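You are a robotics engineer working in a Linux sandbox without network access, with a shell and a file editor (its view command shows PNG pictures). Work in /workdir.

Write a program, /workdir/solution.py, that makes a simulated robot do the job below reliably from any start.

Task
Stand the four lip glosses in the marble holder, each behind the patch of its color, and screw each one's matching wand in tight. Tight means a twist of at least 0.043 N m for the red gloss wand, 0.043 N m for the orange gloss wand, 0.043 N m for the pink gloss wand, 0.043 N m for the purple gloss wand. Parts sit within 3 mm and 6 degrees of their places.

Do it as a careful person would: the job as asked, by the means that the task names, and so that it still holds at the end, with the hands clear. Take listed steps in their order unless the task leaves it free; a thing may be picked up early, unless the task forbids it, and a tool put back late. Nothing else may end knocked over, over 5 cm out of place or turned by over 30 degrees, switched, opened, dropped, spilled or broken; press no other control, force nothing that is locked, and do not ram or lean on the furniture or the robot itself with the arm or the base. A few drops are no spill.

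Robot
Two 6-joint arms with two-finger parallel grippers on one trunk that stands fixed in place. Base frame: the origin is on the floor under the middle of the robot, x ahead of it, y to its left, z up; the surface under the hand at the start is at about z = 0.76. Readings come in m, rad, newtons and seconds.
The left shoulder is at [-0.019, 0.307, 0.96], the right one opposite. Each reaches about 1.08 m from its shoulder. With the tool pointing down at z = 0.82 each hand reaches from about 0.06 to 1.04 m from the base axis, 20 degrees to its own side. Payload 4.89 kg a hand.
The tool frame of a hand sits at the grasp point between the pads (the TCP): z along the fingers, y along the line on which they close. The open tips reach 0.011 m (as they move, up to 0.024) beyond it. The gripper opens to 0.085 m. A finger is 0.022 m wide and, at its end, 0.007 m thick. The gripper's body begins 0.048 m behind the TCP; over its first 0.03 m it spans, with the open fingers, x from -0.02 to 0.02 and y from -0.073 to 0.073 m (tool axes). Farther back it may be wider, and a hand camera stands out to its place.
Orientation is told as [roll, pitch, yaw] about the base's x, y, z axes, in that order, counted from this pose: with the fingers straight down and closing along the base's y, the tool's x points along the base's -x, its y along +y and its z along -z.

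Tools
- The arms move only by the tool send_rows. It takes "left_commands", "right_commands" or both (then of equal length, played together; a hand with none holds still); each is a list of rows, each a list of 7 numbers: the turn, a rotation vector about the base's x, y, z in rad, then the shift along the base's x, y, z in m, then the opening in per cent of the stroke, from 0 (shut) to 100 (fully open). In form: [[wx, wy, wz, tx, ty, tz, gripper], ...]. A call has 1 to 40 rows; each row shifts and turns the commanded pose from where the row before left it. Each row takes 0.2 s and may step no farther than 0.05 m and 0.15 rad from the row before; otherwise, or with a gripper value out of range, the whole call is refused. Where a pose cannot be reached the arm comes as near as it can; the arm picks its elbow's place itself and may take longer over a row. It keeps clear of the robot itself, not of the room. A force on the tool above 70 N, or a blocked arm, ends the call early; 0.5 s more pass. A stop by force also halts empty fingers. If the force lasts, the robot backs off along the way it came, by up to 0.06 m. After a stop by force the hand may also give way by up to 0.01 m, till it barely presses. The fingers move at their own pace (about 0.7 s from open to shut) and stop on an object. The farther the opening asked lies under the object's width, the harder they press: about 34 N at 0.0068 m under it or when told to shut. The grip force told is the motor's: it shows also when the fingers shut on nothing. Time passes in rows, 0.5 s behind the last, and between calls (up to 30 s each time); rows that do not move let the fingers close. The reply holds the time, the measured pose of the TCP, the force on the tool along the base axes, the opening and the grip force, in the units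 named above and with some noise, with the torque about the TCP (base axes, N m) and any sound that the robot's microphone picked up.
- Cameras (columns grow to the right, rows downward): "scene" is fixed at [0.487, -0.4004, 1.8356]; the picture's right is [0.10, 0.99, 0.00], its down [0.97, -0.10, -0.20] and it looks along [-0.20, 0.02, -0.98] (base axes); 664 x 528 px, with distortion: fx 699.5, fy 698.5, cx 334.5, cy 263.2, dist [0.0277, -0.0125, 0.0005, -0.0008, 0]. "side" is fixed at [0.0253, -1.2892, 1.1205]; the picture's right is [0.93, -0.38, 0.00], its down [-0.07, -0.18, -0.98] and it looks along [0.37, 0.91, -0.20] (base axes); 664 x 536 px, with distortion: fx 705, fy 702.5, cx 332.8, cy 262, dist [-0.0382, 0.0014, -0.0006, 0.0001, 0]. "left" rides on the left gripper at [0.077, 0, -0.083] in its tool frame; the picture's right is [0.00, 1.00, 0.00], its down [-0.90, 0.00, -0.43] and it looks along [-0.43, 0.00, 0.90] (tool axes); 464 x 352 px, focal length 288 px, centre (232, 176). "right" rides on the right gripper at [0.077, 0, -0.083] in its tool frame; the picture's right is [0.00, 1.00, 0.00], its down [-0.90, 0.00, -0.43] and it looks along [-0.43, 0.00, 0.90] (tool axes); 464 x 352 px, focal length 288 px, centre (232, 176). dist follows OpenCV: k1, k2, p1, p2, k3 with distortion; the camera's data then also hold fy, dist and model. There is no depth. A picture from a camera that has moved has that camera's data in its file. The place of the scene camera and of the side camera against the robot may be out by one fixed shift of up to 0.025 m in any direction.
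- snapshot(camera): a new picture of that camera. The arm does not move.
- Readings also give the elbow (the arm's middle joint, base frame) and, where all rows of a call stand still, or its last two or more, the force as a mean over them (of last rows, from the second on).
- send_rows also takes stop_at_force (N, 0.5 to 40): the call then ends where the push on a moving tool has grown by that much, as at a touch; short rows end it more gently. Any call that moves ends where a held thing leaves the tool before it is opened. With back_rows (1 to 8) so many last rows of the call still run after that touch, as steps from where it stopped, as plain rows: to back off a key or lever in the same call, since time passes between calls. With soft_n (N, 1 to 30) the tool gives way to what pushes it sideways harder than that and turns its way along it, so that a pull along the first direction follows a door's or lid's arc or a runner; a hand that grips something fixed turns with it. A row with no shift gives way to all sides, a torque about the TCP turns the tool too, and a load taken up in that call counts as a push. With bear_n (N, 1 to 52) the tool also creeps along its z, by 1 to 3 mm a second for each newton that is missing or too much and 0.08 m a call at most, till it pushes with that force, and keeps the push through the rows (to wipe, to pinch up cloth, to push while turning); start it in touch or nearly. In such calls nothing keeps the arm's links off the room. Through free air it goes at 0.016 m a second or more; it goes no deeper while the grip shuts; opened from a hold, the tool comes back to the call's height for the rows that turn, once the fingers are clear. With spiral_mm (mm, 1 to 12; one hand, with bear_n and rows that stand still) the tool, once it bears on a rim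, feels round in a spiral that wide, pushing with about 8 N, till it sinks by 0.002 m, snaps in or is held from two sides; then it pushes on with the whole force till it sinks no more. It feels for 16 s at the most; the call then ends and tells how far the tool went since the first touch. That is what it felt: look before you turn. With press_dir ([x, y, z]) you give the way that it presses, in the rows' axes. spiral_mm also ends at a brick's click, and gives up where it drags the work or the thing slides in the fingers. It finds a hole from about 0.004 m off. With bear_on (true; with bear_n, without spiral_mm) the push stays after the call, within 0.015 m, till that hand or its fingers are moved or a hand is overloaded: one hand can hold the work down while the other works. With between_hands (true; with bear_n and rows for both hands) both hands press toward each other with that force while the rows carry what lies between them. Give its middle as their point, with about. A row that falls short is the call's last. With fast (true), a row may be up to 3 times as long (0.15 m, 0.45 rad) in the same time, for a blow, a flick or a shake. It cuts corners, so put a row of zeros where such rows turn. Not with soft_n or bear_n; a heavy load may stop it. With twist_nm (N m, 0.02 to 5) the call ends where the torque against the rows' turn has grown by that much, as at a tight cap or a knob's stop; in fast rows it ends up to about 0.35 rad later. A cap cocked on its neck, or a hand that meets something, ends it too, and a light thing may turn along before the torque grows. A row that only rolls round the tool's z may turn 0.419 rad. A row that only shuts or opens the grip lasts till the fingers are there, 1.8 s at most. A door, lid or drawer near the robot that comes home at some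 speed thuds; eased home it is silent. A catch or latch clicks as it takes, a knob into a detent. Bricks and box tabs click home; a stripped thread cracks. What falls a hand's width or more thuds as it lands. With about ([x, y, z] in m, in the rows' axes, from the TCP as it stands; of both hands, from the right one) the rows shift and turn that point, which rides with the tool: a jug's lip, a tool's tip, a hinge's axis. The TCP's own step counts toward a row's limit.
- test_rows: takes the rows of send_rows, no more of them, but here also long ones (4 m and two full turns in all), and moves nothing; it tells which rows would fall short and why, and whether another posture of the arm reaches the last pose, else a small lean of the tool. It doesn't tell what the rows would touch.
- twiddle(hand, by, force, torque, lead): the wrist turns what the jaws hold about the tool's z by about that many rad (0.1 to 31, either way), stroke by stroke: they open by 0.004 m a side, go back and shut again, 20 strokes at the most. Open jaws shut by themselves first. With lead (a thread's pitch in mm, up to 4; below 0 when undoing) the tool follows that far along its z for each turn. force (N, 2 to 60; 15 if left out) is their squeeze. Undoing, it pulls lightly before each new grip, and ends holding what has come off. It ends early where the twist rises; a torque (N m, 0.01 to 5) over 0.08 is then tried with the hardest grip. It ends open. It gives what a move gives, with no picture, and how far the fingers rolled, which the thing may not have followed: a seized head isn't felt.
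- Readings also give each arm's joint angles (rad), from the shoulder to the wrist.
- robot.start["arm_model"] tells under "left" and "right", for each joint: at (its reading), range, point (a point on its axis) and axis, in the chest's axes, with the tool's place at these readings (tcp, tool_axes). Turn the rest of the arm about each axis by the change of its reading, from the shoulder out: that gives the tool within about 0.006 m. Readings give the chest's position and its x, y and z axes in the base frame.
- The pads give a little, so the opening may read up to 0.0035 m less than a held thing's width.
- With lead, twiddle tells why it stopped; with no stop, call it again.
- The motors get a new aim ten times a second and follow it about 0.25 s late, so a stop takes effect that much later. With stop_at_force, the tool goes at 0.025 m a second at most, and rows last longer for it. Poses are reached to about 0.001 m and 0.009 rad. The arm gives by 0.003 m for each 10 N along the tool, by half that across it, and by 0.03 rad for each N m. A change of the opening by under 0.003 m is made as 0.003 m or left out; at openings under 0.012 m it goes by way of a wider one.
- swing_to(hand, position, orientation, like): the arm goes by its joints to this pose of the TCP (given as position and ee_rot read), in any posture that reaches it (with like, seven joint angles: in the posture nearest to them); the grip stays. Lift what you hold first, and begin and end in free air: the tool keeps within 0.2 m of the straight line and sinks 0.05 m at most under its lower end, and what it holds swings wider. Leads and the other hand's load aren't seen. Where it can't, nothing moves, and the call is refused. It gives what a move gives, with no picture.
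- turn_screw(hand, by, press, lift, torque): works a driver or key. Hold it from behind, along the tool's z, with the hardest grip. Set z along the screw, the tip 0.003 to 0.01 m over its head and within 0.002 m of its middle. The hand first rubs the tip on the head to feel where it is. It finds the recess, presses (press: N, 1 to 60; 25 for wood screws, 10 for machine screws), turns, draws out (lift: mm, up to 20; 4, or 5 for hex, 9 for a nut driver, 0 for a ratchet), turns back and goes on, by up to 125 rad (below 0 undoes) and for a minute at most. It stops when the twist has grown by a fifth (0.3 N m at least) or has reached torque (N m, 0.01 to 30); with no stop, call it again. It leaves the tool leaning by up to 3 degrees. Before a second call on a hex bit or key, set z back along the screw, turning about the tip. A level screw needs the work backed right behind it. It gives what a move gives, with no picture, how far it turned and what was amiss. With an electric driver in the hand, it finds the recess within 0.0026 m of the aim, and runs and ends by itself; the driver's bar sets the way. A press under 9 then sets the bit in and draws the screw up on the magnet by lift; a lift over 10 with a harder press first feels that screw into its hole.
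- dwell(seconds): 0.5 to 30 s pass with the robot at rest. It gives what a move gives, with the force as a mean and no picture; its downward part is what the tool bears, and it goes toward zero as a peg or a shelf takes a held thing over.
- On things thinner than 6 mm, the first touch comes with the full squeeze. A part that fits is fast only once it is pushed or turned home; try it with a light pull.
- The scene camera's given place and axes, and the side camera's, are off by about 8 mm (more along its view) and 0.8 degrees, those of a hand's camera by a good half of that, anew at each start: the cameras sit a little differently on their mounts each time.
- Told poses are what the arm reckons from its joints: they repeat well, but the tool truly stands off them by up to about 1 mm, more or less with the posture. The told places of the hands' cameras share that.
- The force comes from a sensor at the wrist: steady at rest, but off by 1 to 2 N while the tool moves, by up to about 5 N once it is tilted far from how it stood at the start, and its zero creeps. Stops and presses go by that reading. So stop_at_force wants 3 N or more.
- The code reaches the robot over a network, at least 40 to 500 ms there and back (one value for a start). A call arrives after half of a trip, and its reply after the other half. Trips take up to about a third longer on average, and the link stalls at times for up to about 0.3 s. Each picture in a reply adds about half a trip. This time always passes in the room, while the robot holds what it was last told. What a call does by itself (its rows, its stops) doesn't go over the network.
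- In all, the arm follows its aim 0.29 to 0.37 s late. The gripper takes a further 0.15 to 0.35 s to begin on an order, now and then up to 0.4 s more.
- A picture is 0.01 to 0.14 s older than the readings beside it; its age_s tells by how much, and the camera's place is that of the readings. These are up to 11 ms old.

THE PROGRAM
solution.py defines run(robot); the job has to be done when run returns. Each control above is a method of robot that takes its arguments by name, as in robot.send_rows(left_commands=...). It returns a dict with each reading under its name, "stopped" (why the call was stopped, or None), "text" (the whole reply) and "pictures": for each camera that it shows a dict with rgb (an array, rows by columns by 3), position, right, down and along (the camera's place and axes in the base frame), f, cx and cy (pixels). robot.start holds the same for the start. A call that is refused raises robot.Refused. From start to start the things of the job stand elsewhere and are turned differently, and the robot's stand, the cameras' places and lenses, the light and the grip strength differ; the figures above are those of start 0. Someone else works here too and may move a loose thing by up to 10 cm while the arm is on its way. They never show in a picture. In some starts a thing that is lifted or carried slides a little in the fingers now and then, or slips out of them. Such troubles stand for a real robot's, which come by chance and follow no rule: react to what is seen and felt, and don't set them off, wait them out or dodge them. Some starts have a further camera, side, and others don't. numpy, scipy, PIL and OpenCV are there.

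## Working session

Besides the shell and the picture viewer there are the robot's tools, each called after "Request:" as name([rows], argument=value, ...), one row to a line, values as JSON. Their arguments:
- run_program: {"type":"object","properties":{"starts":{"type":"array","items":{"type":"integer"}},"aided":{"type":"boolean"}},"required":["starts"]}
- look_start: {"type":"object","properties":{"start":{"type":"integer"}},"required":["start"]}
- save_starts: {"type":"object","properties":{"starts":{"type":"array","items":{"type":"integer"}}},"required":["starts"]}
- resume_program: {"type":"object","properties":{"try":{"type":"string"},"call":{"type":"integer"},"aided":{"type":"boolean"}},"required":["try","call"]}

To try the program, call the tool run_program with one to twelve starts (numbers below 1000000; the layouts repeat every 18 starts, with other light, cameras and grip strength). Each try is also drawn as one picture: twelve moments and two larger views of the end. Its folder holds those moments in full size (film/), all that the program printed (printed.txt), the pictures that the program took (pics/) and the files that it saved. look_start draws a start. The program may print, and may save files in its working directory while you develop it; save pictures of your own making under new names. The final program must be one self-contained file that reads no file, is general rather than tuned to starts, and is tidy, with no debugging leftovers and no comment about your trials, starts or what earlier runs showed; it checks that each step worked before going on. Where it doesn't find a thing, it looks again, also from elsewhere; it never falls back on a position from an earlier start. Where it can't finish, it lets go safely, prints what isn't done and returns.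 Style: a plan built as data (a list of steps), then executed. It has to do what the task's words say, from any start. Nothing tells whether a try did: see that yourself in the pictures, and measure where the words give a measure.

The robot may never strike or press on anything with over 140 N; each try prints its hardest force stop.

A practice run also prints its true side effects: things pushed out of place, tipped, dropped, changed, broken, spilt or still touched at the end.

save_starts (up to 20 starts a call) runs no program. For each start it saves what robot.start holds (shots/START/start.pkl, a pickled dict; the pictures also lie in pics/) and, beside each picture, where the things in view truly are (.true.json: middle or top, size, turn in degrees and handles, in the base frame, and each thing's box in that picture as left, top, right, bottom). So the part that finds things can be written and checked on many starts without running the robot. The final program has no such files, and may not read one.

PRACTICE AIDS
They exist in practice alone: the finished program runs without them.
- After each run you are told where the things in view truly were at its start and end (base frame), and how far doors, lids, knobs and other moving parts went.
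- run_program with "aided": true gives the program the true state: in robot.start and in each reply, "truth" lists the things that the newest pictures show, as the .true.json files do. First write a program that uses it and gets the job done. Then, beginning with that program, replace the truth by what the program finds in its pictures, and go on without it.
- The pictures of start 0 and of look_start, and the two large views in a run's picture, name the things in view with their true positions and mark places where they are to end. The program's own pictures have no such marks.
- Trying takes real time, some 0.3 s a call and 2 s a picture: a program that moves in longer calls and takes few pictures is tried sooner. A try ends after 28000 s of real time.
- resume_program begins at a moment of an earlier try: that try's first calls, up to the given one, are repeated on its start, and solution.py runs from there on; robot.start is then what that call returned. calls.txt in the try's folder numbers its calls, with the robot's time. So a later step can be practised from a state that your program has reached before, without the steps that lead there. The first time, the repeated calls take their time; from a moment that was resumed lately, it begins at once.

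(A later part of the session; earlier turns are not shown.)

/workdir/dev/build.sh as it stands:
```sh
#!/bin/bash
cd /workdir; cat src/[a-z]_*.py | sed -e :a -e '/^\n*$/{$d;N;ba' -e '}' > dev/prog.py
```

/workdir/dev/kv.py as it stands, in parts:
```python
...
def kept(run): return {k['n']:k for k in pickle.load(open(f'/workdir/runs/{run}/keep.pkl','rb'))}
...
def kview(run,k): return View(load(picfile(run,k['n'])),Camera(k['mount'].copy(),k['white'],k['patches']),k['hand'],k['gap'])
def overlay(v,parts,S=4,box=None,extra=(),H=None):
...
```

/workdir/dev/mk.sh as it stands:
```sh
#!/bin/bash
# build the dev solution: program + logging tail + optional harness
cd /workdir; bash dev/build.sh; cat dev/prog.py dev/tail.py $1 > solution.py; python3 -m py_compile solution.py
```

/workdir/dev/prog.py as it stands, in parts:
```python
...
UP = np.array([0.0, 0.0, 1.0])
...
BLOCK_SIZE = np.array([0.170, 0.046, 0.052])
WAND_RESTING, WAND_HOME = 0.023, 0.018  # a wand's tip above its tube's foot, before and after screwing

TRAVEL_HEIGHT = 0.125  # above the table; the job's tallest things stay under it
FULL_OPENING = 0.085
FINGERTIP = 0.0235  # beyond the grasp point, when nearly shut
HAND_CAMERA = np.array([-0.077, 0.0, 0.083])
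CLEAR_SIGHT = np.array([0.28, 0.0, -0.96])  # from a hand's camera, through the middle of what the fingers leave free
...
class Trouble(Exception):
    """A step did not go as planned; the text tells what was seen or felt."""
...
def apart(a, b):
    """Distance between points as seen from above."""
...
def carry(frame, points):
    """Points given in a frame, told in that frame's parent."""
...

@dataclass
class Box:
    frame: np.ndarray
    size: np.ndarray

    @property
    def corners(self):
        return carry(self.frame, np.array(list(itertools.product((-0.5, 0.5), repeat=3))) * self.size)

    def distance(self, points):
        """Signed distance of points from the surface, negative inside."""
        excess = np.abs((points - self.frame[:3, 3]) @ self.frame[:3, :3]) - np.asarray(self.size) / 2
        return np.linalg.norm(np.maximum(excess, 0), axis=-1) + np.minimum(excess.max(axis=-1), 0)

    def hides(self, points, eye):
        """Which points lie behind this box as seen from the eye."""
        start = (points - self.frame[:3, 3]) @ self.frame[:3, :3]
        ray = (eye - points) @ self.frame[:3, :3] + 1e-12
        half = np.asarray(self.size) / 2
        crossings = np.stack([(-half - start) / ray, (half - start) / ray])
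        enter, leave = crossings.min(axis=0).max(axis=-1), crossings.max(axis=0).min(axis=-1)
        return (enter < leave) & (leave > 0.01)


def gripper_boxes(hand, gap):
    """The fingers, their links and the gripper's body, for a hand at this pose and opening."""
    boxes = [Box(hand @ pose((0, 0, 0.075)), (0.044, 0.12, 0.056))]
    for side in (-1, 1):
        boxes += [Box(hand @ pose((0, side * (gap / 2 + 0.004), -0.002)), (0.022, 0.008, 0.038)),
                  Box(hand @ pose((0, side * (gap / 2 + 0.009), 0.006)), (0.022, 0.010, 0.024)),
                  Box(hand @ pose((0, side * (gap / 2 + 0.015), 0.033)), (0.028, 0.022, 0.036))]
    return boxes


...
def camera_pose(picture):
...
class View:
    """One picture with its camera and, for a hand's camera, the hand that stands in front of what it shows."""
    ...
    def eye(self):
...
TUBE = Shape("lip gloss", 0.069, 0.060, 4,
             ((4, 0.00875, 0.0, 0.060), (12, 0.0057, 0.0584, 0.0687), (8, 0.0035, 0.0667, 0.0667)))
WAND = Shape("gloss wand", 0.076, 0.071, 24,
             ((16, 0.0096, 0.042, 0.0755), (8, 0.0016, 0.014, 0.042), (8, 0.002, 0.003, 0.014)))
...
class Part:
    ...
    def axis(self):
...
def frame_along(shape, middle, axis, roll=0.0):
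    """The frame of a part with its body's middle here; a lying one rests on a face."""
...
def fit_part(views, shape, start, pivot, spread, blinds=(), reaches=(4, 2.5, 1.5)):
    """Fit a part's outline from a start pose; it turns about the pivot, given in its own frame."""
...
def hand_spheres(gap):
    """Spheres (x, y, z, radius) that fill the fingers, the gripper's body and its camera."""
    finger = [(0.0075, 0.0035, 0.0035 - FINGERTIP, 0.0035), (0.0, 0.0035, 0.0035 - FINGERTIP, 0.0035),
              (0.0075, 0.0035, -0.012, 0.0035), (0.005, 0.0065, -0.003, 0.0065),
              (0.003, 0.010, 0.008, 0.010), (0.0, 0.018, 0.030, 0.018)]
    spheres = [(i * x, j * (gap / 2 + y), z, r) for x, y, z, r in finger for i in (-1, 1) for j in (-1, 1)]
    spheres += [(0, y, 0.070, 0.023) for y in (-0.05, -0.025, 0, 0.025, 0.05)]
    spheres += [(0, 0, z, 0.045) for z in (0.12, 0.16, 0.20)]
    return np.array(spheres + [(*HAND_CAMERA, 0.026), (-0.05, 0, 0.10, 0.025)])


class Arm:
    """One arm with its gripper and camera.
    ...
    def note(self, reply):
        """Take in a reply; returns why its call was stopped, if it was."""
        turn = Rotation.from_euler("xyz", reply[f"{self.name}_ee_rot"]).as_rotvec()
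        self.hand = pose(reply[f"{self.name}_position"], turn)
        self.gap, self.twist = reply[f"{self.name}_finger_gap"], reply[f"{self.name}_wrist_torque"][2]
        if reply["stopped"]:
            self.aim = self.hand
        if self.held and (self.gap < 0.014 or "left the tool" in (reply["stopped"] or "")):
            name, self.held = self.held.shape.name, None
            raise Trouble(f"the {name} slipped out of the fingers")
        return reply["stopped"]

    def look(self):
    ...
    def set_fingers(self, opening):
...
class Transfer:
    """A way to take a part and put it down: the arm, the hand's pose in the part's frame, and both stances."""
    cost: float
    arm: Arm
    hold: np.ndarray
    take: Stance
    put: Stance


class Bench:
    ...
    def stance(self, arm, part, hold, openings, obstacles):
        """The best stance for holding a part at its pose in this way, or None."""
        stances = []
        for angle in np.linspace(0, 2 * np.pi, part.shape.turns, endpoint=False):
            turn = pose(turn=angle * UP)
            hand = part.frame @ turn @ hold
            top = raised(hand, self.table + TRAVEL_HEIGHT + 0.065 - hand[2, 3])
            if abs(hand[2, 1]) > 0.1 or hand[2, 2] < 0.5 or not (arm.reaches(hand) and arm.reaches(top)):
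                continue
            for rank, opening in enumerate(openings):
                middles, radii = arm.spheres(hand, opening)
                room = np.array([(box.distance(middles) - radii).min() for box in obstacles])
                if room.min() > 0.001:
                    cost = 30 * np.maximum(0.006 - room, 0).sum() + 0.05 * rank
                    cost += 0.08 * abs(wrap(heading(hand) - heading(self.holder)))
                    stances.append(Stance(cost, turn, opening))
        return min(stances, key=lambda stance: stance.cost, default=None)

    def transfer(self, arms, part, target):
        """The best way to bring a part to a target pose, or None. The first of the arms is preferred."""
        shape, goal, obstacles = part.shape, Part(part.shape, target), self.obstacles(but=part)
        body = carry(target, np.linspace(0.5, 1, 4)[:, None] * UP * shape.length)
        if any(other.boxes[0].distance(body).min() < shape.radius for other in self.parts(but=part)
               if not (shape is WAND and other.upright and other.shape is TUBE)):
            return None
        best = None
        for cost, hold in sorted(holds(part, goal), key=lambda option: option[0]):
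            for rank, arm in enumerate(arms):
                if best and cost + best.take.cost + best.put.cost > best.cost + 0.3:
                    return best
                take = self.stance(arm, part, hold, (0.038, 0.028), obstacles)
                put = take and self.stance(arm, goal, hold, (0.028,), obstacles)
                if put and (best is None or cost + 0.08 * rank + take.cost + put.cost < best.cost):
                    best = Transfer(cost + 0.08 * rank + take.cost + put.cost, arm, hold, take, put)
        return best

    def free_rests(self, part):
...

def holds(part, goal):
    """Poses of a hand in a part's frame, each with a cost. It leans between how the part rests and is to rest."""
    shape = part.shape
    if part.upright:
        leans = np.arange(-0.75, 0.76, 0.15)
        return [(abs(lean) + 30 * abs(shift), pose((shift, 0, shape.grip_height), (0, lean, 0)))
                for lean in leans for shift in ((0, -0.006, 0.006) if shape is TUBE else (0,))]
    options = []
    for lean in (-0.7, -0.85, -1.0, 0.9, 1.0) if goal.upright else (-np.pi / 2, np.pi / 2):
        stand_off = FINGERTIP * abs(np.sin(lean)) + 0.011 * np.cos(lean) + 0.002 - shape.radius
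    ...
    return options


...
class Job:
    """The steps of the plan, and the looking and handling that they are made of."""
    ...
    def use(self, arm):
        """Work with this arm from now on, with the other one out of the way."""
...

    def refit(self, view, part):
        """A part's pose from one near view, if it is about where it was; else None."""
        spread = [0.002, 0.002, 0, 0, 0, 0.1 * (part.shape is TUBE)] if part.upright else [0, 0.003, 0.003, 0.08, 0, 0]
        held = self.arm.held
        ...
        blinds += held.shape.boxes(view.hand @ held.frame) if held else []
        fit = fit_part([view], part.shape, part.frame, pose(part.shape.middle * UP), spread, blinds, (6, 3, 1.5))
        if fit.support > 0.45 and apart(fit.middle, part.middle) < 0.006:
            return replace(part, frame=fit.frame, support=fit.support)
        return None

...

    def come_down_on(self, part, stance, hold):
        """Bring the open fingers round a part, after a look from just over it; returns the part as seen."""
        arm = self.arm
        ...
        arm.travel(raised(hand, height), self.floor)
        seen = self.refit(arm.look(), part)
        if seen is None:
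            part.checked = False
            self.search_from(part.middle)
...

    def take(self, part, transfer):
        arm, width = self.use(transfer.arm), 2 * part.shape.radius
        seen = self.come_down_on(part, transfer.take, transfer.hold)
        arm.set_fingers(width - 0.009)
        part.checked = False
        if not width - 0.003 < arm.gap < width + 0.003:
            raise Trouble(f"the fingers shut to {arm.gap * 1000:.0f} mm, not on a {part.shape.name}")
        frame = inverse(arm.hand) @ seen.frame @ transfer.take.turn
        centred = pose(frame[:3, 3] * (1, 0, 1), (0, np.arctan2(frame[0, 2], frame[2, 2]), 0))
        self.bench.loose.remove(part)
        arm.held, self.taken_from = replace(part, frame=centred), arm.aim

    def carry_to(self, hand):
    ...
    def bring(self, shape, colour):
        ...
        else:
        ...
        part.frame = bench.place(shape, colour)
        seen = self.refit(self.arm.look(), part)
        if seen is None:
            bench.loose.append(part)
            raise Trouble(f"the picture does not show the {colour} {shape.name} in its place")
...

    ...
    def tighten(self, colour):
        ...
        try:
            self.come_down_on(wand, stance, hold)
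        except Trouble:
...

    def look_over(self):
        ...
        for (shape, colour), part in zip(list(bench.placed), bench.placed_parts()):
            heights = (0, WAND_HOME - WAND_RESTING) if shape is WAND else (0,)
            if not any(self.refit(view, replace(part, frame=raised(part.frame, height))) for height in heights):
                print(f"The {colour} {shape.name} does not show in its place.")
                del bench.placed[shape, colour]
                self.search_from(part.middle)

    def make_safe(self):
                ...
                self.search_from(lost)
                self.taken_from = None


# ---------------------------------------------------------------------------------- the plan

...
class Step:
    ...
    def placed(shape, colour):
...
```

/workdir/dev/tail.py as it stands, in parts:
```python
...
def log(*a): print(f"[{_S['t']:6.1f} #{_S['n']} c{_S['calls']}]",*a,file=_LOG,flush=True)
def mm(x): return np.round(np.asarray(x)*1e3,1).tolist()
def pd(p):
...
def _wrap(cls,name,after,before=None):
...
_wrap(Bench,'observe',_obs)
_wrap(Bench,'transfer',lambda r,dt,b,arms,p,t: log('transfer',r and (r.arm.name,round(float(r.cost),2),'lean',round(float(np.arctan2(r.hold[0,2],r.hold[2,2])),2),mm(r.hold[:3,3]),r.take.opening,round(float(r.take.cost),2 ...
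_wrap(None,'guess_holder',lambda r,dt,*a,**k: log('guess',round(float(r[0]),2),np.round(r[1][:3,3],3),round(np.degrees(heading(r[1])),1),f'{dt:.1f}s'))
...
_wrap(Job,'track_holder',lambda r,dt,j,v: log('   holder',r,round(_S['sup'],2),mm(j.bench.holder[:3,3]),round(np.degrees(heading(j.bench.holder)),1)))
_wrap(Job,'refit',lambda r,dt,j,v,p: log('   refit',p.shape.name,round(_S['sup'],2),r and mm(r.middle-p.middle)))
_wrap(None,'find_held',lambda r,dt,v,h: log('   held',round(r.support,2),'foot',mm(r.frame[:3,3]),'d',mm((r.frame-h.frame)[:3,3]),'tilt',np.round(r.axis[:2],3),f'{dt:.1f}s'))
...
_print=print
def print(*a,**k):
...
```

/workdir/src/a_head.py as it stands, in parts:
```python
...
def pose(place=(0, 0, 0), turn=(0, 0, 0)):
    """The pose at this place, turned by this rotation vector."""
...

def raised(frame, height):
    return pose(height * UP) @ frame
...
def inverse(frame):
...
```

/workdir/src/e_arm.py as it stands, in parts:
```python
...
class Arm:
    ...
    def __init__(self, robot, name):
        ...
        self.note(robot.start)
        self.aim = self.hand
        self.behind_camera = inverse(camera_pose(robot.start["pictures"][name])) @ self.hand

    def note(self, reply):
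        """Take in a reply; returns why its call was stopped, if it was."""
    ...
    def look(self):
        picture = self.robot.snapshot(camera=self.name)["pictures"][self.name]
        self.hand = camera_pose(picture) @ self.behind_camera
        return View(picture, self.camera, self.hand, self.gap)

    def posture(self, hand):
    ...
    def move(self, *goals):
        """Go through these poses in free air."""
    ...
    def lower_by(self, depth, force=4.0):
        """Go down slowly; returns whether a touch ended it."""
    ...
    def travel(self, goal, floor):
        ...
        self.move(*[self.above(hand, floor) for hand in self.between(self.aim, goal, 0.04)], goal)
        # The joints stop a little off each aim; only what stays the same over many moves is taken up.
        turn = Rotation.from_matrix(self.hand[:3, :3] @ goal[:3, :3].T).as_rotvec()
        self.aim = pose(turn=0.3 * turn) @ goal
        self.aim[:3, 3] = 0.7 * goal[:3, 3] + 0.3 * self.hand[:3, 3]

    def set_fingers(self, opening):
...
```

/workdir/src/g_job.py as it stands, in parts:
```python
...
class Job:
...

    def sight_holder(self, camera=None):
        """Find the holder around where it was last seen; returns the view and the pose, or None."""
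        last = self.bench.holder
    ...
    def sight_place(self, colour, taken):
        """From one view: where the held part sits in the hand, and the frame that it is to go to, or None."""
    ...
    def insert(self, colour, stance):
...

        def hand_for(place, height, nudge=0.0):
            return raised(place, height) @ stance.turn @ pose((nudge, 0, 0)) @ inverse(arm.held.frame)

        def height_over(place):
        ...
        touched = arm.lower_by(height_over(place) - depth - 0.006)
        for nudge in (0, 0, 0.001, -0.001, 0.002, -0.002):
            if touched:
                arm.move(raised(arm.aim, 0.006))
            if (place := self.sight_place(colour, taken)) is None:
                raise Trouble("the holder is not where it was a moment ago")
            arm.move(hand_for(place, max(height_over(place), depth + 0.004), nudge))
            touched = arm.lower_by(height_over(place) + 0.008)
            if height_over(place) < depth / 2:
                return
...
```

```bash
cd /workdir; ls runs; grep -h -B3 -A8 TROUBLE runs/013_start3/log.txt | cut -c1-200 | head -60; grep -h -B2 -A3 TROUBLE runs/013_start6/log.txt runs/013_start9/log.txt | cut -c1-200 | head -40; grep -l MOVED runs/*/log.txt; cat dev/x1.py | head -40
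```

```text
002_start4
003_start7
004_start7
005_start7
006_start7
007_start2
007_start4
008_start2
009_start0
009_start11
009_start2
009_start3
010_start1
010_start10
010_start5
010_start6
010_start8
010_start9
011_start4
012_start4
013_start3
013_start6
013_start9
[ 304.8 #50 c148] transfer ('right', 0.1, 'lean', 0.0, [0.0, 0.0, 71.0], 0.038, 0.04, 0.06) 0.1s
[ 307.9 #51 c150]    refit gloss wand 0.69 [0.2, 0.2, 0.0]
[ 317.0 #51 c154]     send_rows right [0.7566, -0.1184, 0.9535] [0.1, -0.5, -0.5] 0.0104 stopped in row 11 (right hand): the held thing left the tool
[ 317.0 #51 c154] !!!! TROUBLE the gloss wand slipped out of the fingers
[ 317.0 #51 c154] PRINT Could not yet put the orange gloss wand into its lip gloss: the gloss wand slipped out of the fingers.
[ 319.6 #51 c156] ==== bring gloss wand pink
[ 327.2 #53 c160] observe [ 0.757 -0.118  0.797] 0.22 0.5s
[ 327.2 #53 c160]        gL [0.7646, -0.1406, 0.8061] s0.56 m0.86 orange+0.67
[ 334.1 #55 c164] observe [ 0.765 -0.141  0.806] 0.07 0.6s
[ 334.1 #55 c164]        gL* [0.765, -0.1409, 0.8062] s0.59 m0.96 orange+0.79
[ 334.1 #55 c164] transfer ('right', 0.02, 'lean', 0.0, [0.0, 0.0, 71.0], 0.038, 0.02, 0.0) 0.1s
[ 338.6 #56 c166]    refit gloss wand 0.61 [0.3, -0.0, -0.0]
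--
[ 443.7 #63 c200]    miss [-1.5, 0.9, 52.3]
[ 448.8 #63 c202]     send_rows right [0.8198, -0.1801, 0.8689] [0.5, -0.2, 0.9] 0.0194 stopped in row 13 (right hand): touch
[ 451.7 #64 c205]    refit gloss wand 0.39 None
[ 451.7 #64 c205] !!!! TROUBLE the picture does not show the purple gloss wand in its place
[ 451.7 #64 c205] PRINT Could not yet put the purple gloss wand into its lip gloss: the picture does not show the purple gloss wand in its place.
[ 454.9 #64 c207] ==== bring gloss wand orange
[ 461.6 #66 c211] observe [ 0.821 -0.18   0.853] 0.07 0.9s
[ 468.6 #68 c215] observe [ 0.818 -0.18   0.797] 0.22 0.7s
[ 468.6 #68 c215]        gL* [0.765, -0.1409, 0.8062] s0.59 m0.96 orange+0.79
[ 468.6 #68 c215]        gU [0.8153, -0.1802, 0.853] s0.73 m0.94 purple+0.67
[ 475.5 #70 c219] observe [ 0.815 -0.18   0.853] 0.07 0.7s
[ 475.5 #70 c219]        gU* [0.8161, -0.1798, 0.8533] s0.66 m0.87 purple+0.70
--
[ 475.5 #70 c219] transfer None 0.0s
[ 475.5 #70 c219] transfer None 0.0s
[ 475.5 #70 c219] transfer None 0.0s
[ 475.5 #70 c219] !!!! TROUBLE the fingers have no room round the gloss wand
[ 475.5 #70 c219] PRINT Could not yet put the orange gloss wand into its lip gloss: the fingers have no room round the gloss wand.
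[ 479.0 #70 c221] ==== bring gloss wand purple
[ 479.0 #70 c221] ==== tighten purple
[ 481.6 #71 c223]    refit gloss wand 0.49 [-3.6, 0.7, 0.0]
[ 548.8 #71 c226]     twiddle right [0.8216, -0.1797, 0.8702] [0.4, -0.3, -0.1] 0.0292 fingers rolled: 14.923 strokes: 7 stopped: the twist at the wrist rose to the torque asked for
[ 556.8 #71 c231]    twist 0.25
[ 559.7 #71 c233] ==== bring gloss wand orange
[ 559.7 #71 c233] transfer None 0.0s
--
[ 559.7 #71 c233] transfer None 0.0s
[ 559.7 #71 c233] transfer None 0.0s
[ 559.7 #71 c233] transfer None 0.0s
[ 559.7 #71 c233] !!!! TROUBLE the fingers have no room round the gloss wand
[ 559.7 #71 c233] PRINT Could not yet put the orange gloss wand into its lip gloss: the fingers have no room round the gloss wand.
[ 562.4 #71 c235] ==== bring gloss wand orange
[ 562.4 #71 c235] transfer None 0.0s
[ 562.4 #71 c235] == set aside
[ 562.4 #71 c235] transfer None 0.0s
[ 562.4 #71 c235] transfer None 0.0s
[ 562.4 #71 c235] transfer None 0.0s
[ 562.4 #71 c235] transfer None 0.0s
--
[ 562.4 #71 c235] transfer None 0.0s
[ 562.4 #71 c235] transfer None 0.0s
[ 562.4 #71 c235] transfer None 0.0s
[ 562.4 #71 c235] !!!! TROUBLE the fingers have no room round the gloss wand
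[ 562.4 #71 c235] PRINT Could not yet put the orange gloss wand into its lip gloss: the fingers have no room round the gloss wand.
[ 565.1 #71 c237] ==== bring gloss wand orange
[ 565.1 #71 c237] transfer None 0.0s
[ 565.1 #71 c237] == set aside
[ 100.8 #27 c68]    miss [1.0, 1.3, 30.4]
[ 103.7 #27 c70]     send_rows right [0.7195, -0.0155, 0.8576] [0.1, -0.3, 1.2] 0.0179 stopped in row 3 (right hand): touch
[ 103.7 #27 c70] !!!! TROUBLE the lip gloss meets the rim and does not go in
[ 103.7 #27 c70] PRINT Could not yet stand the red lip gloss behind its patch: the lip gloss meets the rim and does not go in.
[ 110.4 #27 c72]     send_rows right [0.6632, 0.0303, 0.8216] [-0.2, -0.2, 1.1] 0.0179 stopped in row 18 (right hand): touch
[ 115.9 #27 c76] ==== bring lip gloss orange
def run(robot):
    j=Job(_R(robot)); a=j.arm; j.idle.park(0.9)
    a.travel(pose((0.62,-0.3,0.95)),0.9)
    def show(tag,c):
        print(tag,'cmd',mm(c),'err',mm(a.hand[:3,3]-p0-c),mm(Rotation.from_matrix(a.hand[:3,:3]@R0.T).as_rotvec()),file=_LOG)
    a.send(np.zeros((3,6))); p0=a.hand[:3,3].copy(); R0=a.hand[:3,:3].copy(); c=np.zeros(3); print(p0,Rotation.from_matrix(R0).as_rotvec(),file=_LOG)
    for k in range(3): a.send(np.zeros((2,6))); show('still',c)
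    for d in [(0.3,0,0)]*4+[(-0.3,0,0)]*4+[(0,0.3,0)]*4+[(0,-0.3,0)]*4+[(1,0,0),(-1,0,0),(0,1,0),(0,-1,0),(0,0,-5),(0,0,-5),(0,0,-20),(0,0,30)]:
        d=np.array(d)*1e-3; c=c+d; a.send([[0,0,0,*d],[0]*6]); show('move',c)
    a.look(); show('look',c); a.look(); show('look',c); a.send(np.zeros((5,6))); show('still',c)
    _LOG.flush()
```

```bash
cd /workdir; python3 - <<'EOF'
import re
def sub(f,a,b):
    s=open(f).read(); assert s.count(a)==1,(f,a,s.count(a)); open(f,'w').write(s.replace(a,b))
f='src/e_arm.py'
sub(f,'''        self.aim = self.hand
        self.behind_camera = inverse(camera_pose(robot.start["pictures"][name])) @ self.hand
''','''        self.aim, self.behind_camera = self.hand, []
''')
sub(f,'''        picture = self.robot.snapshot(camera=self.name)["pictures"][self.name]
        self.hand = camera_pose(picture) @ self.behind_camera
        return View(picture, self.camera, self.hand, self.gap)
''','''        """A view from the hand's camera, whose told pose also gives the steadiest measure of the hand's."""
        reply = self.robot.snapshot(camera=self.name)
        picture = reply["pictures"][self.name]
        self.note(reply)
        self.behind_camera.append(inverse(camera_pose(picture)) @ self.hand)
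        self.hand = camera_pose(picture) @ mean_pose(self.behind_camera)
        # The joints stop a little off each aim, partly by chance: half of what is seen is taken up.
        self.aim = mean_pose([self.aim, self.hand])
        return View(picture, self.camera, self.hand, self.gap)
''')
sub(f,'''        # The joints stop a little off each aim; only what stays the same over many moves is taken up.
        turn = Rotation.from_matrix(self.hand[:3, :3] @ goal[:3, :3].T).as_rotvec()
        self.aim = pose(turn=0.3 * turn) @ goal
        self.aim[:3, 3] = 0.7 * goal[:3, 3] + 0.3 * self.hand[:3, 3]
''','')
sub('src/a_head.py','''def raised(frame, height):''','''def mean_pose(frames):
    frames = np.array(frames)
    return pose(frames[:, :3, 3].mean(axis=0), Rotation.from_matrix(frames[:, :3, :3]).mean().as_rotvec())


def raised(frame, height):''')
EOF
cat > dev/x2.py <<'EOF'
def run(robot):
    r=robot.snapshot(camera='right')
    _print({k:(v if k not in('pictures','text','truth') else None) for k,v in r.items()}); _print(r['text'][:600])
    _print({k:v for k,v in r['pictures']['right'].items() if k!='rgb'})
EOF
bash dev/mk.sh dev/x2.py
```

```text
(no output)
```

Request:
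run_program(starts=[0], aided=true)

```text
start 0: the program ran to its end; ended at 0 s after 1 calls; force stops 0; side effects: none; picture: runs/014_start0/film.png
truly, at the start (base frame, m): red lip gloss middle [0.335, -0.418, 0.794], turned -49.0 degrees; orange lip gloss middle [0.362, -0.245, 0.794], turned -139.0 degrees; pink lip gloss middle [0.311, -0.26, 0.794], turned -93.0 degrees; purple lip gloss middle [0.4, -0.327, 0.794], turned -24.0 degrees; red gloss wand middle [0.42, -0.647, 0.808], turned -91.0 degrees; orange gloss wand middle [0.336, -0.644, 0.808], turned -91.0 degrees; pink gloss wand middle [0.462, -0.648, 0.808], turned -91.0 degrees; purple gloss wand middle [0.378, -0.645, 0.808], turned -91.0 degrees; wand block middle [0.399, -0.646, 0.786], turned -91.0 degrees; swatch card middle [0.565, -1.01, 0.76], turned -84.0 degrees; face cloth middle [0.692, -0.051, 0.763], its own corners [[0.549, 0.075, 0.764], [0.563, -0.184, 0.763], [0.826, -0.173, 0.763], [0.811, 0.086, 0.765]], 100% lying open
truly, at the end (base frame, m): red lip gloss middle [0.335, -0.418, 0.794], turned -49.0 degrees; orange lip gloss middle [0.362, -0.245, 0.794], turned -139.0 degrees; pink lip gloss middle [0.311, -0.26, 0.794], turned -93.0 degrees; purple lip gloss middle [0.4, -0.327, 0.794], turned -24.0 degrees; red gloss wand middle [0.42, -0.647, 0.808], turned -91.0 degrees; orange gloss wand middle [0.336, -0.644, 0.808], turned -91.0 degrees; pink gloss wand middle [0.462, -0.648, 0.808], turned -91.0 degrees; purple gloss wand middle [0.378, -0.645, 0.808], turned -91.0 degrees; wand block middle [0.399, -0.646, 0.786], turned -91.0 degrees; swatch card middle [0.565, -1.01, 0.76], turned -84.0 degrees; face cloth middle [0.692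, -0.051, 0.763], its own corners [[0.549, 0.075, 0.764], [0.563, -0.184, 0.763], [0.826, -0.173, 0.763], [0.811, 0.086, 0.765]], 100% lying open
{'stopped': None, 'text': None, 'taken': '', 'truth': None, 'pictures': None}
taken
{'position': array([ 0.2747, -0.8855,  1.1706]), 'right': array([ 1.0e-04,  1.0e+00, -3.9e-03]), 'down': array([0.9029, 0.0017, 0.43  ]), 'along': array([ 0.43  , -0.0035, -0.9029]), 'f': 287.8, 'cx': 232.0, 'cy': 176.0, 'age_s': 0.018}
```

```bash
cd /workdir; cat > dev/ed.py <<'EOF'
def sub(f,a,b):
    f='/workdir/src/'+f if '/' not in f else f
    s=open(f).read(); assert s.count(a)==1,(f,a,s.count(a)); open(f,'w').write(s.replace(a,b))
EOF
PYTHONPATH=dev python3 - <<'EOF'
from ed import sub
sub('e_arm.py','''        reply = self.robot.snapshot(camera=self.name)
        picture = reply["pictures"][self.name]
        self.note(reply)
''','''        picture = self.robot.snapshot(camera=self.name)["pictures"][self.name]
''')
sub('g_job.py','''        for nudge in (0, 0, 0.001, -0.001, 0.002, -0.002):
            if touched:
                arm.move(raised(arm.aim, 0.006))
            if (place := self.sight_place(colour, taken)) is None:
                raise Trouble("the holder is not where it was a moment ago")
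            arm.move(hand_for(place, max(height_over(place), depth + 0.004), nudge))
            touched = arm.lower_by(height_over(place) + 0.008)
''','''        for nudge in ((0, 0, 0), (0, 0, 0), (0.001, 0, 0), (-0.001, 0, 0), (0, 0.001, 0), (0, -0.001, 0)):
            if touched:
                arm.move(raised(arm.aim, 0.006))
            for _ in range(3):
                if (place := self.sight_place(colour, taken)) is None:
                    raise Trouble("the holder is not where it was a moment ago")
                place = place @ pose(nudge)
                miss = apart((arm.hand @ arm.held.frame)[:3, 3], place[:3, 3])
                arm.move(hand_for(place, max(height_over(place), depth + 0.004)))
                if miss < 0.0008:
                    break
            touched = arm.lower_by(height_over(place) + 0.008)
''')
sub('g_job.py','''        def hand_for(place, height, nudge=0.0):
            return raised(place, height) @ stance.turn @ pose((nudge, 0, 0)) @ inverse(arm.held.frame)
''','''        def hand_for(place, height):
            return raised(place, height) @ stance.turn @ inverse(arm.held.frame)
''')
sub('g_job.py','def sight_holder(self, camera=None):\n        """Find the holder around where it was last seen; returns the view and the pose, or None."""','def sight_holder(self):\n        """Find the holder around where it was last seen; returns whether it is there."""')
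EOF
grep -n "cTrue\|c1[34][0-9]\]" runs/013_start3/log.txt | cut -c1-170 | head -30; grep -n "bring gloss wand red" runs/011_start4/log.txt runs/013_start6/log.txt runs/013_start9/log.txt runs/013_start3/log.txt
```

```text
89:[ 221.2 #48 c132]    held 0.71 foot [0.2, -0.5, -70.7] d [0.6, -0.5, -0.0] tilt [-0.002 -0.   ] 0.2s
90:[ 221.2 #48 c132]    holder True 0.9 [762.6, -141.3, 796.8] 45.3
91:[ 221.2 #48 c132]    refit lip gloss 0.81 [-0.1, 0.1, 0.0]
92:[ 221.2 #48 c132]    miss [-0.8, 1.4, 51.8]
93:[ 226.2 #48 c134]     send_rows right [0.723, -0.0822, 0.8647] [0.4, -0.7, 2.0] 0.0194 stopped in row 12 (right hand): touch
94:[ 229.1 #49 c137]    refit gloss wand 0.84 [-0.9, 0.0, 0.0]
95:[ 229.1 #49 c137] ==== tighten red
96:[ 231.2 #50 c139]    refit gloss wand 0.85 [-1.1, 0.3, 0.0]
97:[ 295.3 #50 c142]     twiddle right [0.7244, -0.0818, 0.8702] [0.3, -0.7, -0.1] 0.0292 fingers rolled: 12.811 strokes: 7 stopped: the twist at the wrist rose to the to
98:[ 301.9 #50 c146]    twist 0.24
99:[ 304.8 #50 c148] ==== bring gloss wand orange
100:[ 304.8 #50 c148] transfer ('right', 0.1, 'lean', 0.0, [0.0, 0.0, 71.0], 0.038, 0.04, 0.06) 0.1s
runs/011_start4/log.txt:103:[ 176.4 #47 c119] ==== bring gloss wand red
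runs/013_start6/log.txt:67:[ 152.0 #35 c98] ==== bring gloss wand red
runs/013_start9/log.txt:117:[ 233.6 #49 c156] ==== bring gloss wand red
runs/013_start3/log.txt:74:[ 178.6 #37 c106] ==== bring gloss wand red
```

```bash
cd /workdir; PYTHONPATH=dev python3 - <<'EOF'
from kv import *
K=kept('013_start3')
for n in (50,55):
    print(n, K[n]['truth']['orange gloss wand'])
print(list(K[55]['truth']))
v=kview('013_start3',K[55]); cv2.imwrite('/tmp/a.png',overlay(v,[],S=2))
EOF
```

```text
Traceback (most recent call last):
  File "<stdin>", line 1, in <module>
  File "/workdir/dev/kv.py", line 1, in <module>
    from prog import *; from io_ import *
    ^^^^^^^^^^^^^^^^^^
  File "/workdir/dev/prog.py", line 11, in <module>
    import cv2
ModuleNotFoundError: No module named 'cv2'
```

View /tmp/a.png

```text
The path /tmp/a.png does not exist. Please provide a valid path.
```

View /tmp/a.png

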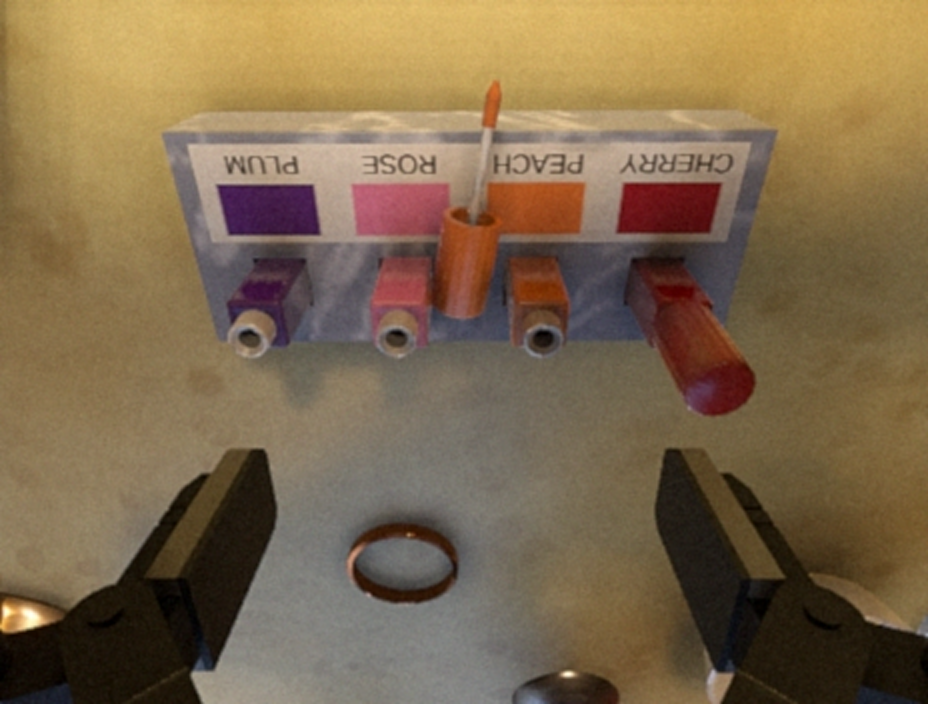

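```bash
cd /workdir/dev; python3 - <<'EOF'
from ed import sub
sub('a_head.py','''FINGERTIP = 0.0235  # beyond the grasp point, when nearly shut
''','''FINGER_WIDTH = 0.022
''')
sub('a_head.py','''def gripper_boxes(hand, gap):''','''def fingertip(gap):
    """How far the fingers reach beyond the grasp point at this opening."""
    return 0.0236 - 2.2 * (gap - 0.01) ** 2


def gripper_boxes(hand, gap):''')
sub('e_arm.py','''    finger = [(0.0075, 0.0035, 0.0035 - FINGERTIP, 0.0035), (0.0, 0.0035, 0.0035 - FINGERTIP, 0.0035),
              (0.0075, 0.0035, -0.012, 0.0035), (0.005, 0.0065, -0.003, 0.0065),
              (0.003, 0.010, 0.008, 0.010), (0.0, 0.018, 0.030, 0.018)]
    spheres = [(i * x, j * (gap / 2 + y), z, r) for x, y, z, r in finger for i in (-1, 1) for j in (-1, 1)]
''','''    finger = [(0.0075, 0.0035, 0.0035), (0.0, 0.0035, 0.0035), (0.0075, 0.0115, 0.0035),
              (0.005, 0.0205, 0.0065), (0.003, 0.0315, 0.010), (0.0, 0.0535, 0.018)]
    spheres = [(i * x, j * (gap / 2 + radius), from_tip - fingertip(gap), radius)
               for x, from_tip, radius in finger for i in (-1, 1) for j in (-1, 1)]
''')
sub('e_arm.py','self.gap < 0.014 or','self.gap < self.opening + 0.004 or')
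sub('f_bench.py','''@dataclass
class Stance:''','''@dataclass
class Grip:
    """A hand's pose in a part's frame, and the part's width between the pads."""
    cost: float
    hold: np.ndarray
    width: float


@dataclass
class Stance:''')
sub('f_bench.py','''    """A way to take a part and put it down: the arm, the hand's pose in the part's frame, and both stances."""
    cost: float
    arm: Arm
    hold: np.ndarray
''','''    """A way to take a part and put it down again."""
    cost: float
    arm: Arm
    grip: Grip
''')
sub('f_bench.py','''        for cost, hold in sorted(holds(part, goal), key=lambda option: option[0]):
            for rank, arm in enumerate(arms):
                if best and cost + best.take.cost + best.put.cost > best.cost + 0.3:
                    return best
                take = self.stance(arm, part, hold, (0.038, 0.028), obstacles)
                put = take and self.stance(arm, goal, hold, (0.028,), obstacles)
                if put and (best is None or cost + 0.08 * rank + take.cost + put.cost < best.cost):
                    best = Transfer(cost + 0.08 * rank + take.cost + put.cost, arm, hold, take, put)
        return best
''','''        for grip in sorted(grips(part, goal), key=lambda grip: grip.cost):
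            for arm, reluctance in zip(arms, (0, 0.4)):
                if best and grip.cost + reluctance > min(best.cost, best.grip.cost + 0.5):
                    continue
                openings = np.minimum(grip.width + np.array([0.019, 0.009, 0.005]), FULL_OPENING)
                take = self.stance(arm, part, grip.hold, openings, obstacles)
                put = take and self.stance(arm, goal, grip.hold, openings[1:2], obstacles)
                if put and (best is None or grip.cost + reluctance + take.cost + put.cost < best.cost):
                    best = Transfer(grip.cost + reluctance + take.cost + put.cost, arm, grip, take, put)
        return best
''')
sub('f_bench.py','''            if abs(hand[2, 1]) > 0.1 or hand[2, 2] < 0.5 or''','''            if abs(hand[2, 1]) > 0.4 or hand[2, 2] < 0.5 or''')
sub('f_bench.py','''.sum() + 0.05 * rank
''','''.sum() + 0.08 * rank ** 2 + abs(hand[2, 1])
''')
s=open('/workdir/src/f_bench.py').read(); s=s[:s.index('def holds(part, goal)')]+'''def grips(part, goal):
    """The ways to hold a part that is to go from how it rests now to how the goal rests."""
    shape, width = part.shape, 2 * part.shape.radius

    def from_one_side(lean, height):
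        """The fingers end just short of what the part lies on."""
        depth = fingertip(width) * abs(np.sin(lean)) + FINGER_WIDTH / 2 * abs(np.cos(lean))
        return pose((np.sign(lean) * (depth + 0.002 - shape.radius), 0, height), (0, lean, 0))

    if part.upright:
        for lean, shift in itertools.product(np.arange(-0.75, 0.76, 0.15), (0, -0.006, 0.006)[:3 if shape is TUBE else 1]):
            yield Grip(abs(lean) + 30 * abs(shift), pose((shift, 0, shape.grip_height), (0, lean, 0)), width)
    elif goal.upright:
        # The hand leans by half of the quarter turn at either end, with its camera facing the hole.
        for lean in (-0.7, -0.85, -1.0, -0.6) if part.lying else ():
            yield Grip(abs(lean + 0.7), from_one_side(lean, shape.grip_height), width)
    else:
        for side, tilt, along in itertools.product((1, -1), np.linspace(-0.8, 0.8, 5), np.linspace(-1, 1, 9)):
            height = shape.middle + along * (shape.half + 0.005) + 0.012 * np.sin(tilt)
            yield Grip(0.4 * abs(tilt) + 0.4 * along ** 2, from_one_side(side * (np.pi / 2 - tilt), height), width)
        # End to end, for a part that lies along a wall; on a wand the fingers stay above the stem.
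        low, depth = (0.0, 0.006) if shape is TUBE else (shape.middle - shape.half, -0.003)
        for side, shift in itertools.product((1, -1), np.linspace(-0.007, 0.007, 5)):
            hold = pose((shift, (low + shape.length) / 2 * side, fingertip(shape.length - low) - depth))
            yield Grip(0.5 + 20 * abs(shift), pose(turn=np.pi / 2 * UP) @ pose(turn=(side * np.pi / 2, 0, 0)) @ hold,
                       shape.length - low)


'''
open('/workdir/src/f_bench.py','w').write(s)
sub('d_parts.py','''    @property
    def boxes(self):
        return self.shape.boxes(self.frame)[:2]
''','''    @property
    def lying(self):
        return abs(self.axis[2]) < 0.05

    @property
    def boxes(self):
        return self.shape.boxes(self.frame)[:2]
''')
g='g_job.py'
sub(g,'''        arm, width = self.use(transfer.arm), 2 * part.shape.radius
        seen = self.come_down_on(part, transfer.take, transfer.hold)
        arm.set_fingers(width - 0.009)
        part.checked = False
        if not width - 0.003 < arm.gap < width + 0.003:
            raise Trouble(f"the fingers shut to {arm.gap * 1000:.0f} mm, not on a {part.shape.name}")
        frame = inverse(arm.hand) @ seen.frame @ transfer.take.turn
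        centred = pose(frame[:3, 3] * (1, 0, 1), (0, np.arctan2(frame[0, 2], frame[2, 2]), 0))
        self.bench.loose.remove(part)
        arm.held, self.taken_from = replace(part, frame=centred), arm.aim
''','''        arm, grip = self.use(transfer.arm), transfer.grip
        seen = self.come_down_on(part, transfer.take, grip.hold)
        arm.set_fingers(grip.width - 0.009)
        part.checked = False
        if abs(arm.gap - grip.width) > 0.0035:
            raise Trouble(f"the fingers shut to {arm.gap * 1000:.0f} mm, not on a {part.shape.name}")
        # The pads centre the part and square it to themselves; what it is off by along them remains.
        off = inverse(arm.hand) @ seen.frame @ transfer.take.turn @ grip.hold
        off = pose(off[:3, 3] * (1, 0, 1), (0, np.arctan2(off[0, 2], off[2, 2]), 0))
        self.bench.loose.remove(part)
        arm.held, self.taken_from = replace(part, frame=off @ inverse(grip.hold)), arm.aim
''')
sub(g,'''    def refit(self, view, part):
        """A part's pose from one near view, if it is about where it was; else None."""''','''    def refit(self, view, part, heights=(0,)):
        """A part's pose from one near view, if it is about where it was or this much higher; else None."""''')
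sub(g,'''        fit = fit_part([view], part.shape, part.frame, pose(part.shape.middle * UP), spread, blinds, (6, 3, 1.5))
''','''        fit = max((fit_part([view], part.shape, raised(part.frame, height), pose(part.shape.middle * UP), spread, blinds,
                            (6, 3, 1.5)) for height in heights), key=lambda fit: fit.support)
''')
sub(g,'''        seen = self.refit(arm.look(), part)
        if seen is None:
            part.checked = False''','''        seen = self.refit(arm.look(), part, heights)
        if seen is None:
            part.checked = False''')
sub(g,'def come_down_on(self, part, stance, hold):','def come_down_on(self, part, stance, hold, heights=(0,)):')
sub(g,'self.come_down_on(wand, stance, hold)','self.come_down_on(wand, stance, hold, WAND_HEIGHTS)')
sub(g,'''        seen = self.refit(self.arm.look(), part)
        if seen is None:
            bench.loose.append(part)''','''        self.taken_from = None
        seen = self.refit(self.arm.look(), part, WAND_HEIGHTS if shape is WAND else (0,))
        if seen is None:
            bench.loose.append(part)''')
sub(g,'''            heights = (0, WAND_HOME - WAND_RESTING) if shape is WAND else (0,)
            if not any(self.refit(view, replace(part, frame=raised(part.frame, height))) for height in heights):
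                print(f"The {colour} {shape.name} does not show in its place.")
                del bench.placed[shape, colour]
''','''            if not self.refit(view, Part(shape, bench.place(shape, colour)), WAND_HEIGHTS if shape is WAND else (0,)):
                print(f"The {colour} {shape.name} does not show in its place.")
                del bench.placed[shape, colour]
                self.twists.pop(colour, None)
''')
sub('a_head.py','''WAND_RESTING, WAND_HOME = 0.023, 0.018  # a wand's tip above its tube's foot, before and after screwing
''','''WAND_RESTING = 0.023  # a wand's tip above its tube's foot, when it rests on the thread
WAND_HEIGHTS = (-0.005, 0.0, 0.004)  # from there: screwed home, resting, or caught on the top of the neck
''')
sub('/workdir/dev/tail.py',"round(float(np.arctan2(r.hold[0,2],r.hold[2,2])),2),mm(r.hold[:3,3]),r.take.opening,","round(float(np.arctan2(r.grip.hold[0,2],r.grip.hold[2,2])),2),mm(r.grip.hold[:3,3]),mm(r.grip.width),mm(r.take.opening),")
sub('/workdir/dev/tail.py',"lambda r,dt,j,v,p: log('   refit'","lambda r,dt,j,v,p,*a: log('   refit'")
EOF
cat > drop.py <<'EOF'

# ================= DEV: practice drops made by opening the fingers
_DROP=dict(fuse=None,rng=None,seen={},p={'lip gloss':0.5,'gloss wand':1.0})
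_take=Job.take
def _t(self,part,transfer):
    _take(self,part,transfer)
    D=_DROP
    if D['rng'] is None: D['rng']=np.random.default_rng(int(_time.time()*1000)%2**31)
    key=(part.shape.name,_S.get('colour'))
    D['fuse']=None
    if key not in D['seen'] and D['rng'].random()<D['p'][part.shape.name]: D['fuse']=int(D['rng'].integers(1,17))
    D['seen'][key]=1
Job.take=_t
_wrap(Job,'bring',None,lambda j,s,c: _S.update(colour=c))
_send=Arm.send
def _s(self,path,**o):
    D=_DROP
    if not self.held or D['fuse'] is None: return _send(self,path,**o)
    if D['fuse']>=len(path): D['fuse']-=len(path); return _send(self,path,**o)
    k=D['fuse']; D['fuse']=None; path=(list(path)+[path[-1]]*3)[:k+3]
    rows=[[*Rotation.from_matrix(b[:3,:3]@a[:3,:3].T).as_rotvec().tolist(),*(b-a)[:3,3].tolist(),float(100*(self.opening if i<k else self.gap+0.004)/FULL_OPENING)] for i,(a,b) in enumerate(zip([self.aim,*path],path))]
    log('@@@@ DROP',self.held.shape.name,_S.get('colour'),'at',np.round(path[k][:3,3],3),'foot',np.round((path[k]@self.held.frame)[2,3],3))
    held,self.held=self.held,None
    r=self.robot.send_rows(**{f'{self.name}_commands':rows}); self.aim=path[-1]; self.note(r)
    raise Trouble(f'the {held.shape.name} slipped out of the fingers')
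Arm.send=_s
def _loc(r,dt,j,s,c):
    t=_S['truth'].get(f'{c} {s.name}')
    log('located',pd(r),'axis',np.round(r.axis,2),'TRUE',t and (t['centre'],t['tilt']),'uv',t and np.round(carry(inverse(j.bench.holder),t['centre']),3))
_wrap(Job,'locate',_loc)
EOF
bash mk.sh dev/drop.py; python3 - <<'EOF'
from prog import *
for sh in (TUBE,WAND):
    p=Part(sh,frame_along(sh,np.array([0,0,sh.radius]),np.array([1.,0,0])))
    for g in list(grips(p,p))[-10::5]+list(grips(p,Part(sh,np.eye(4))))[:1]:
        for a in (0,np.pi):
            h=p.frame@pose(turn=a*UP)@g.hold
            if h[2,2]>0.5: print(sh.name,round(g.width,4),np.round(h[:3,3],4),'y',np.round(h[:3,1],2),'z',np.round(h[:3,2],2),'tip',round(h[2,3]-fingertip(g.width),4))
EOF
```

```text
lip gloss 0.069 [0.0045 0.007  0.0187] y [ 1. -0. -0.] z [0. 0. 1.] tip 0.0027
lip gloss 0.069 [ 0.0045 -0.007   0.0187] y [-1.  0.  0.] z [0. 0. 1.] tip 0.0027
lip gloss 0.0175 [0.03   0.     0.0255] y [0. 1. 0.] z [0.76 0.   0.64] tip 0.0021
gloss wand 0.034 [0.0003 0.007  0.0349] y [ 1. -0. -0.] z [0. 0. 1.] tip 0.0126
gloss wand 0.034 [ 0.0003 -0.007   0.0349] y [-1.  0.  0.] z [0. 0. 1.] tip 0.0126
gloss wand 0.0192 [0.0122 0.     0.0255] y [0. 1. 0.] z [0.76 0.   0.64] tip 0.0021
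```

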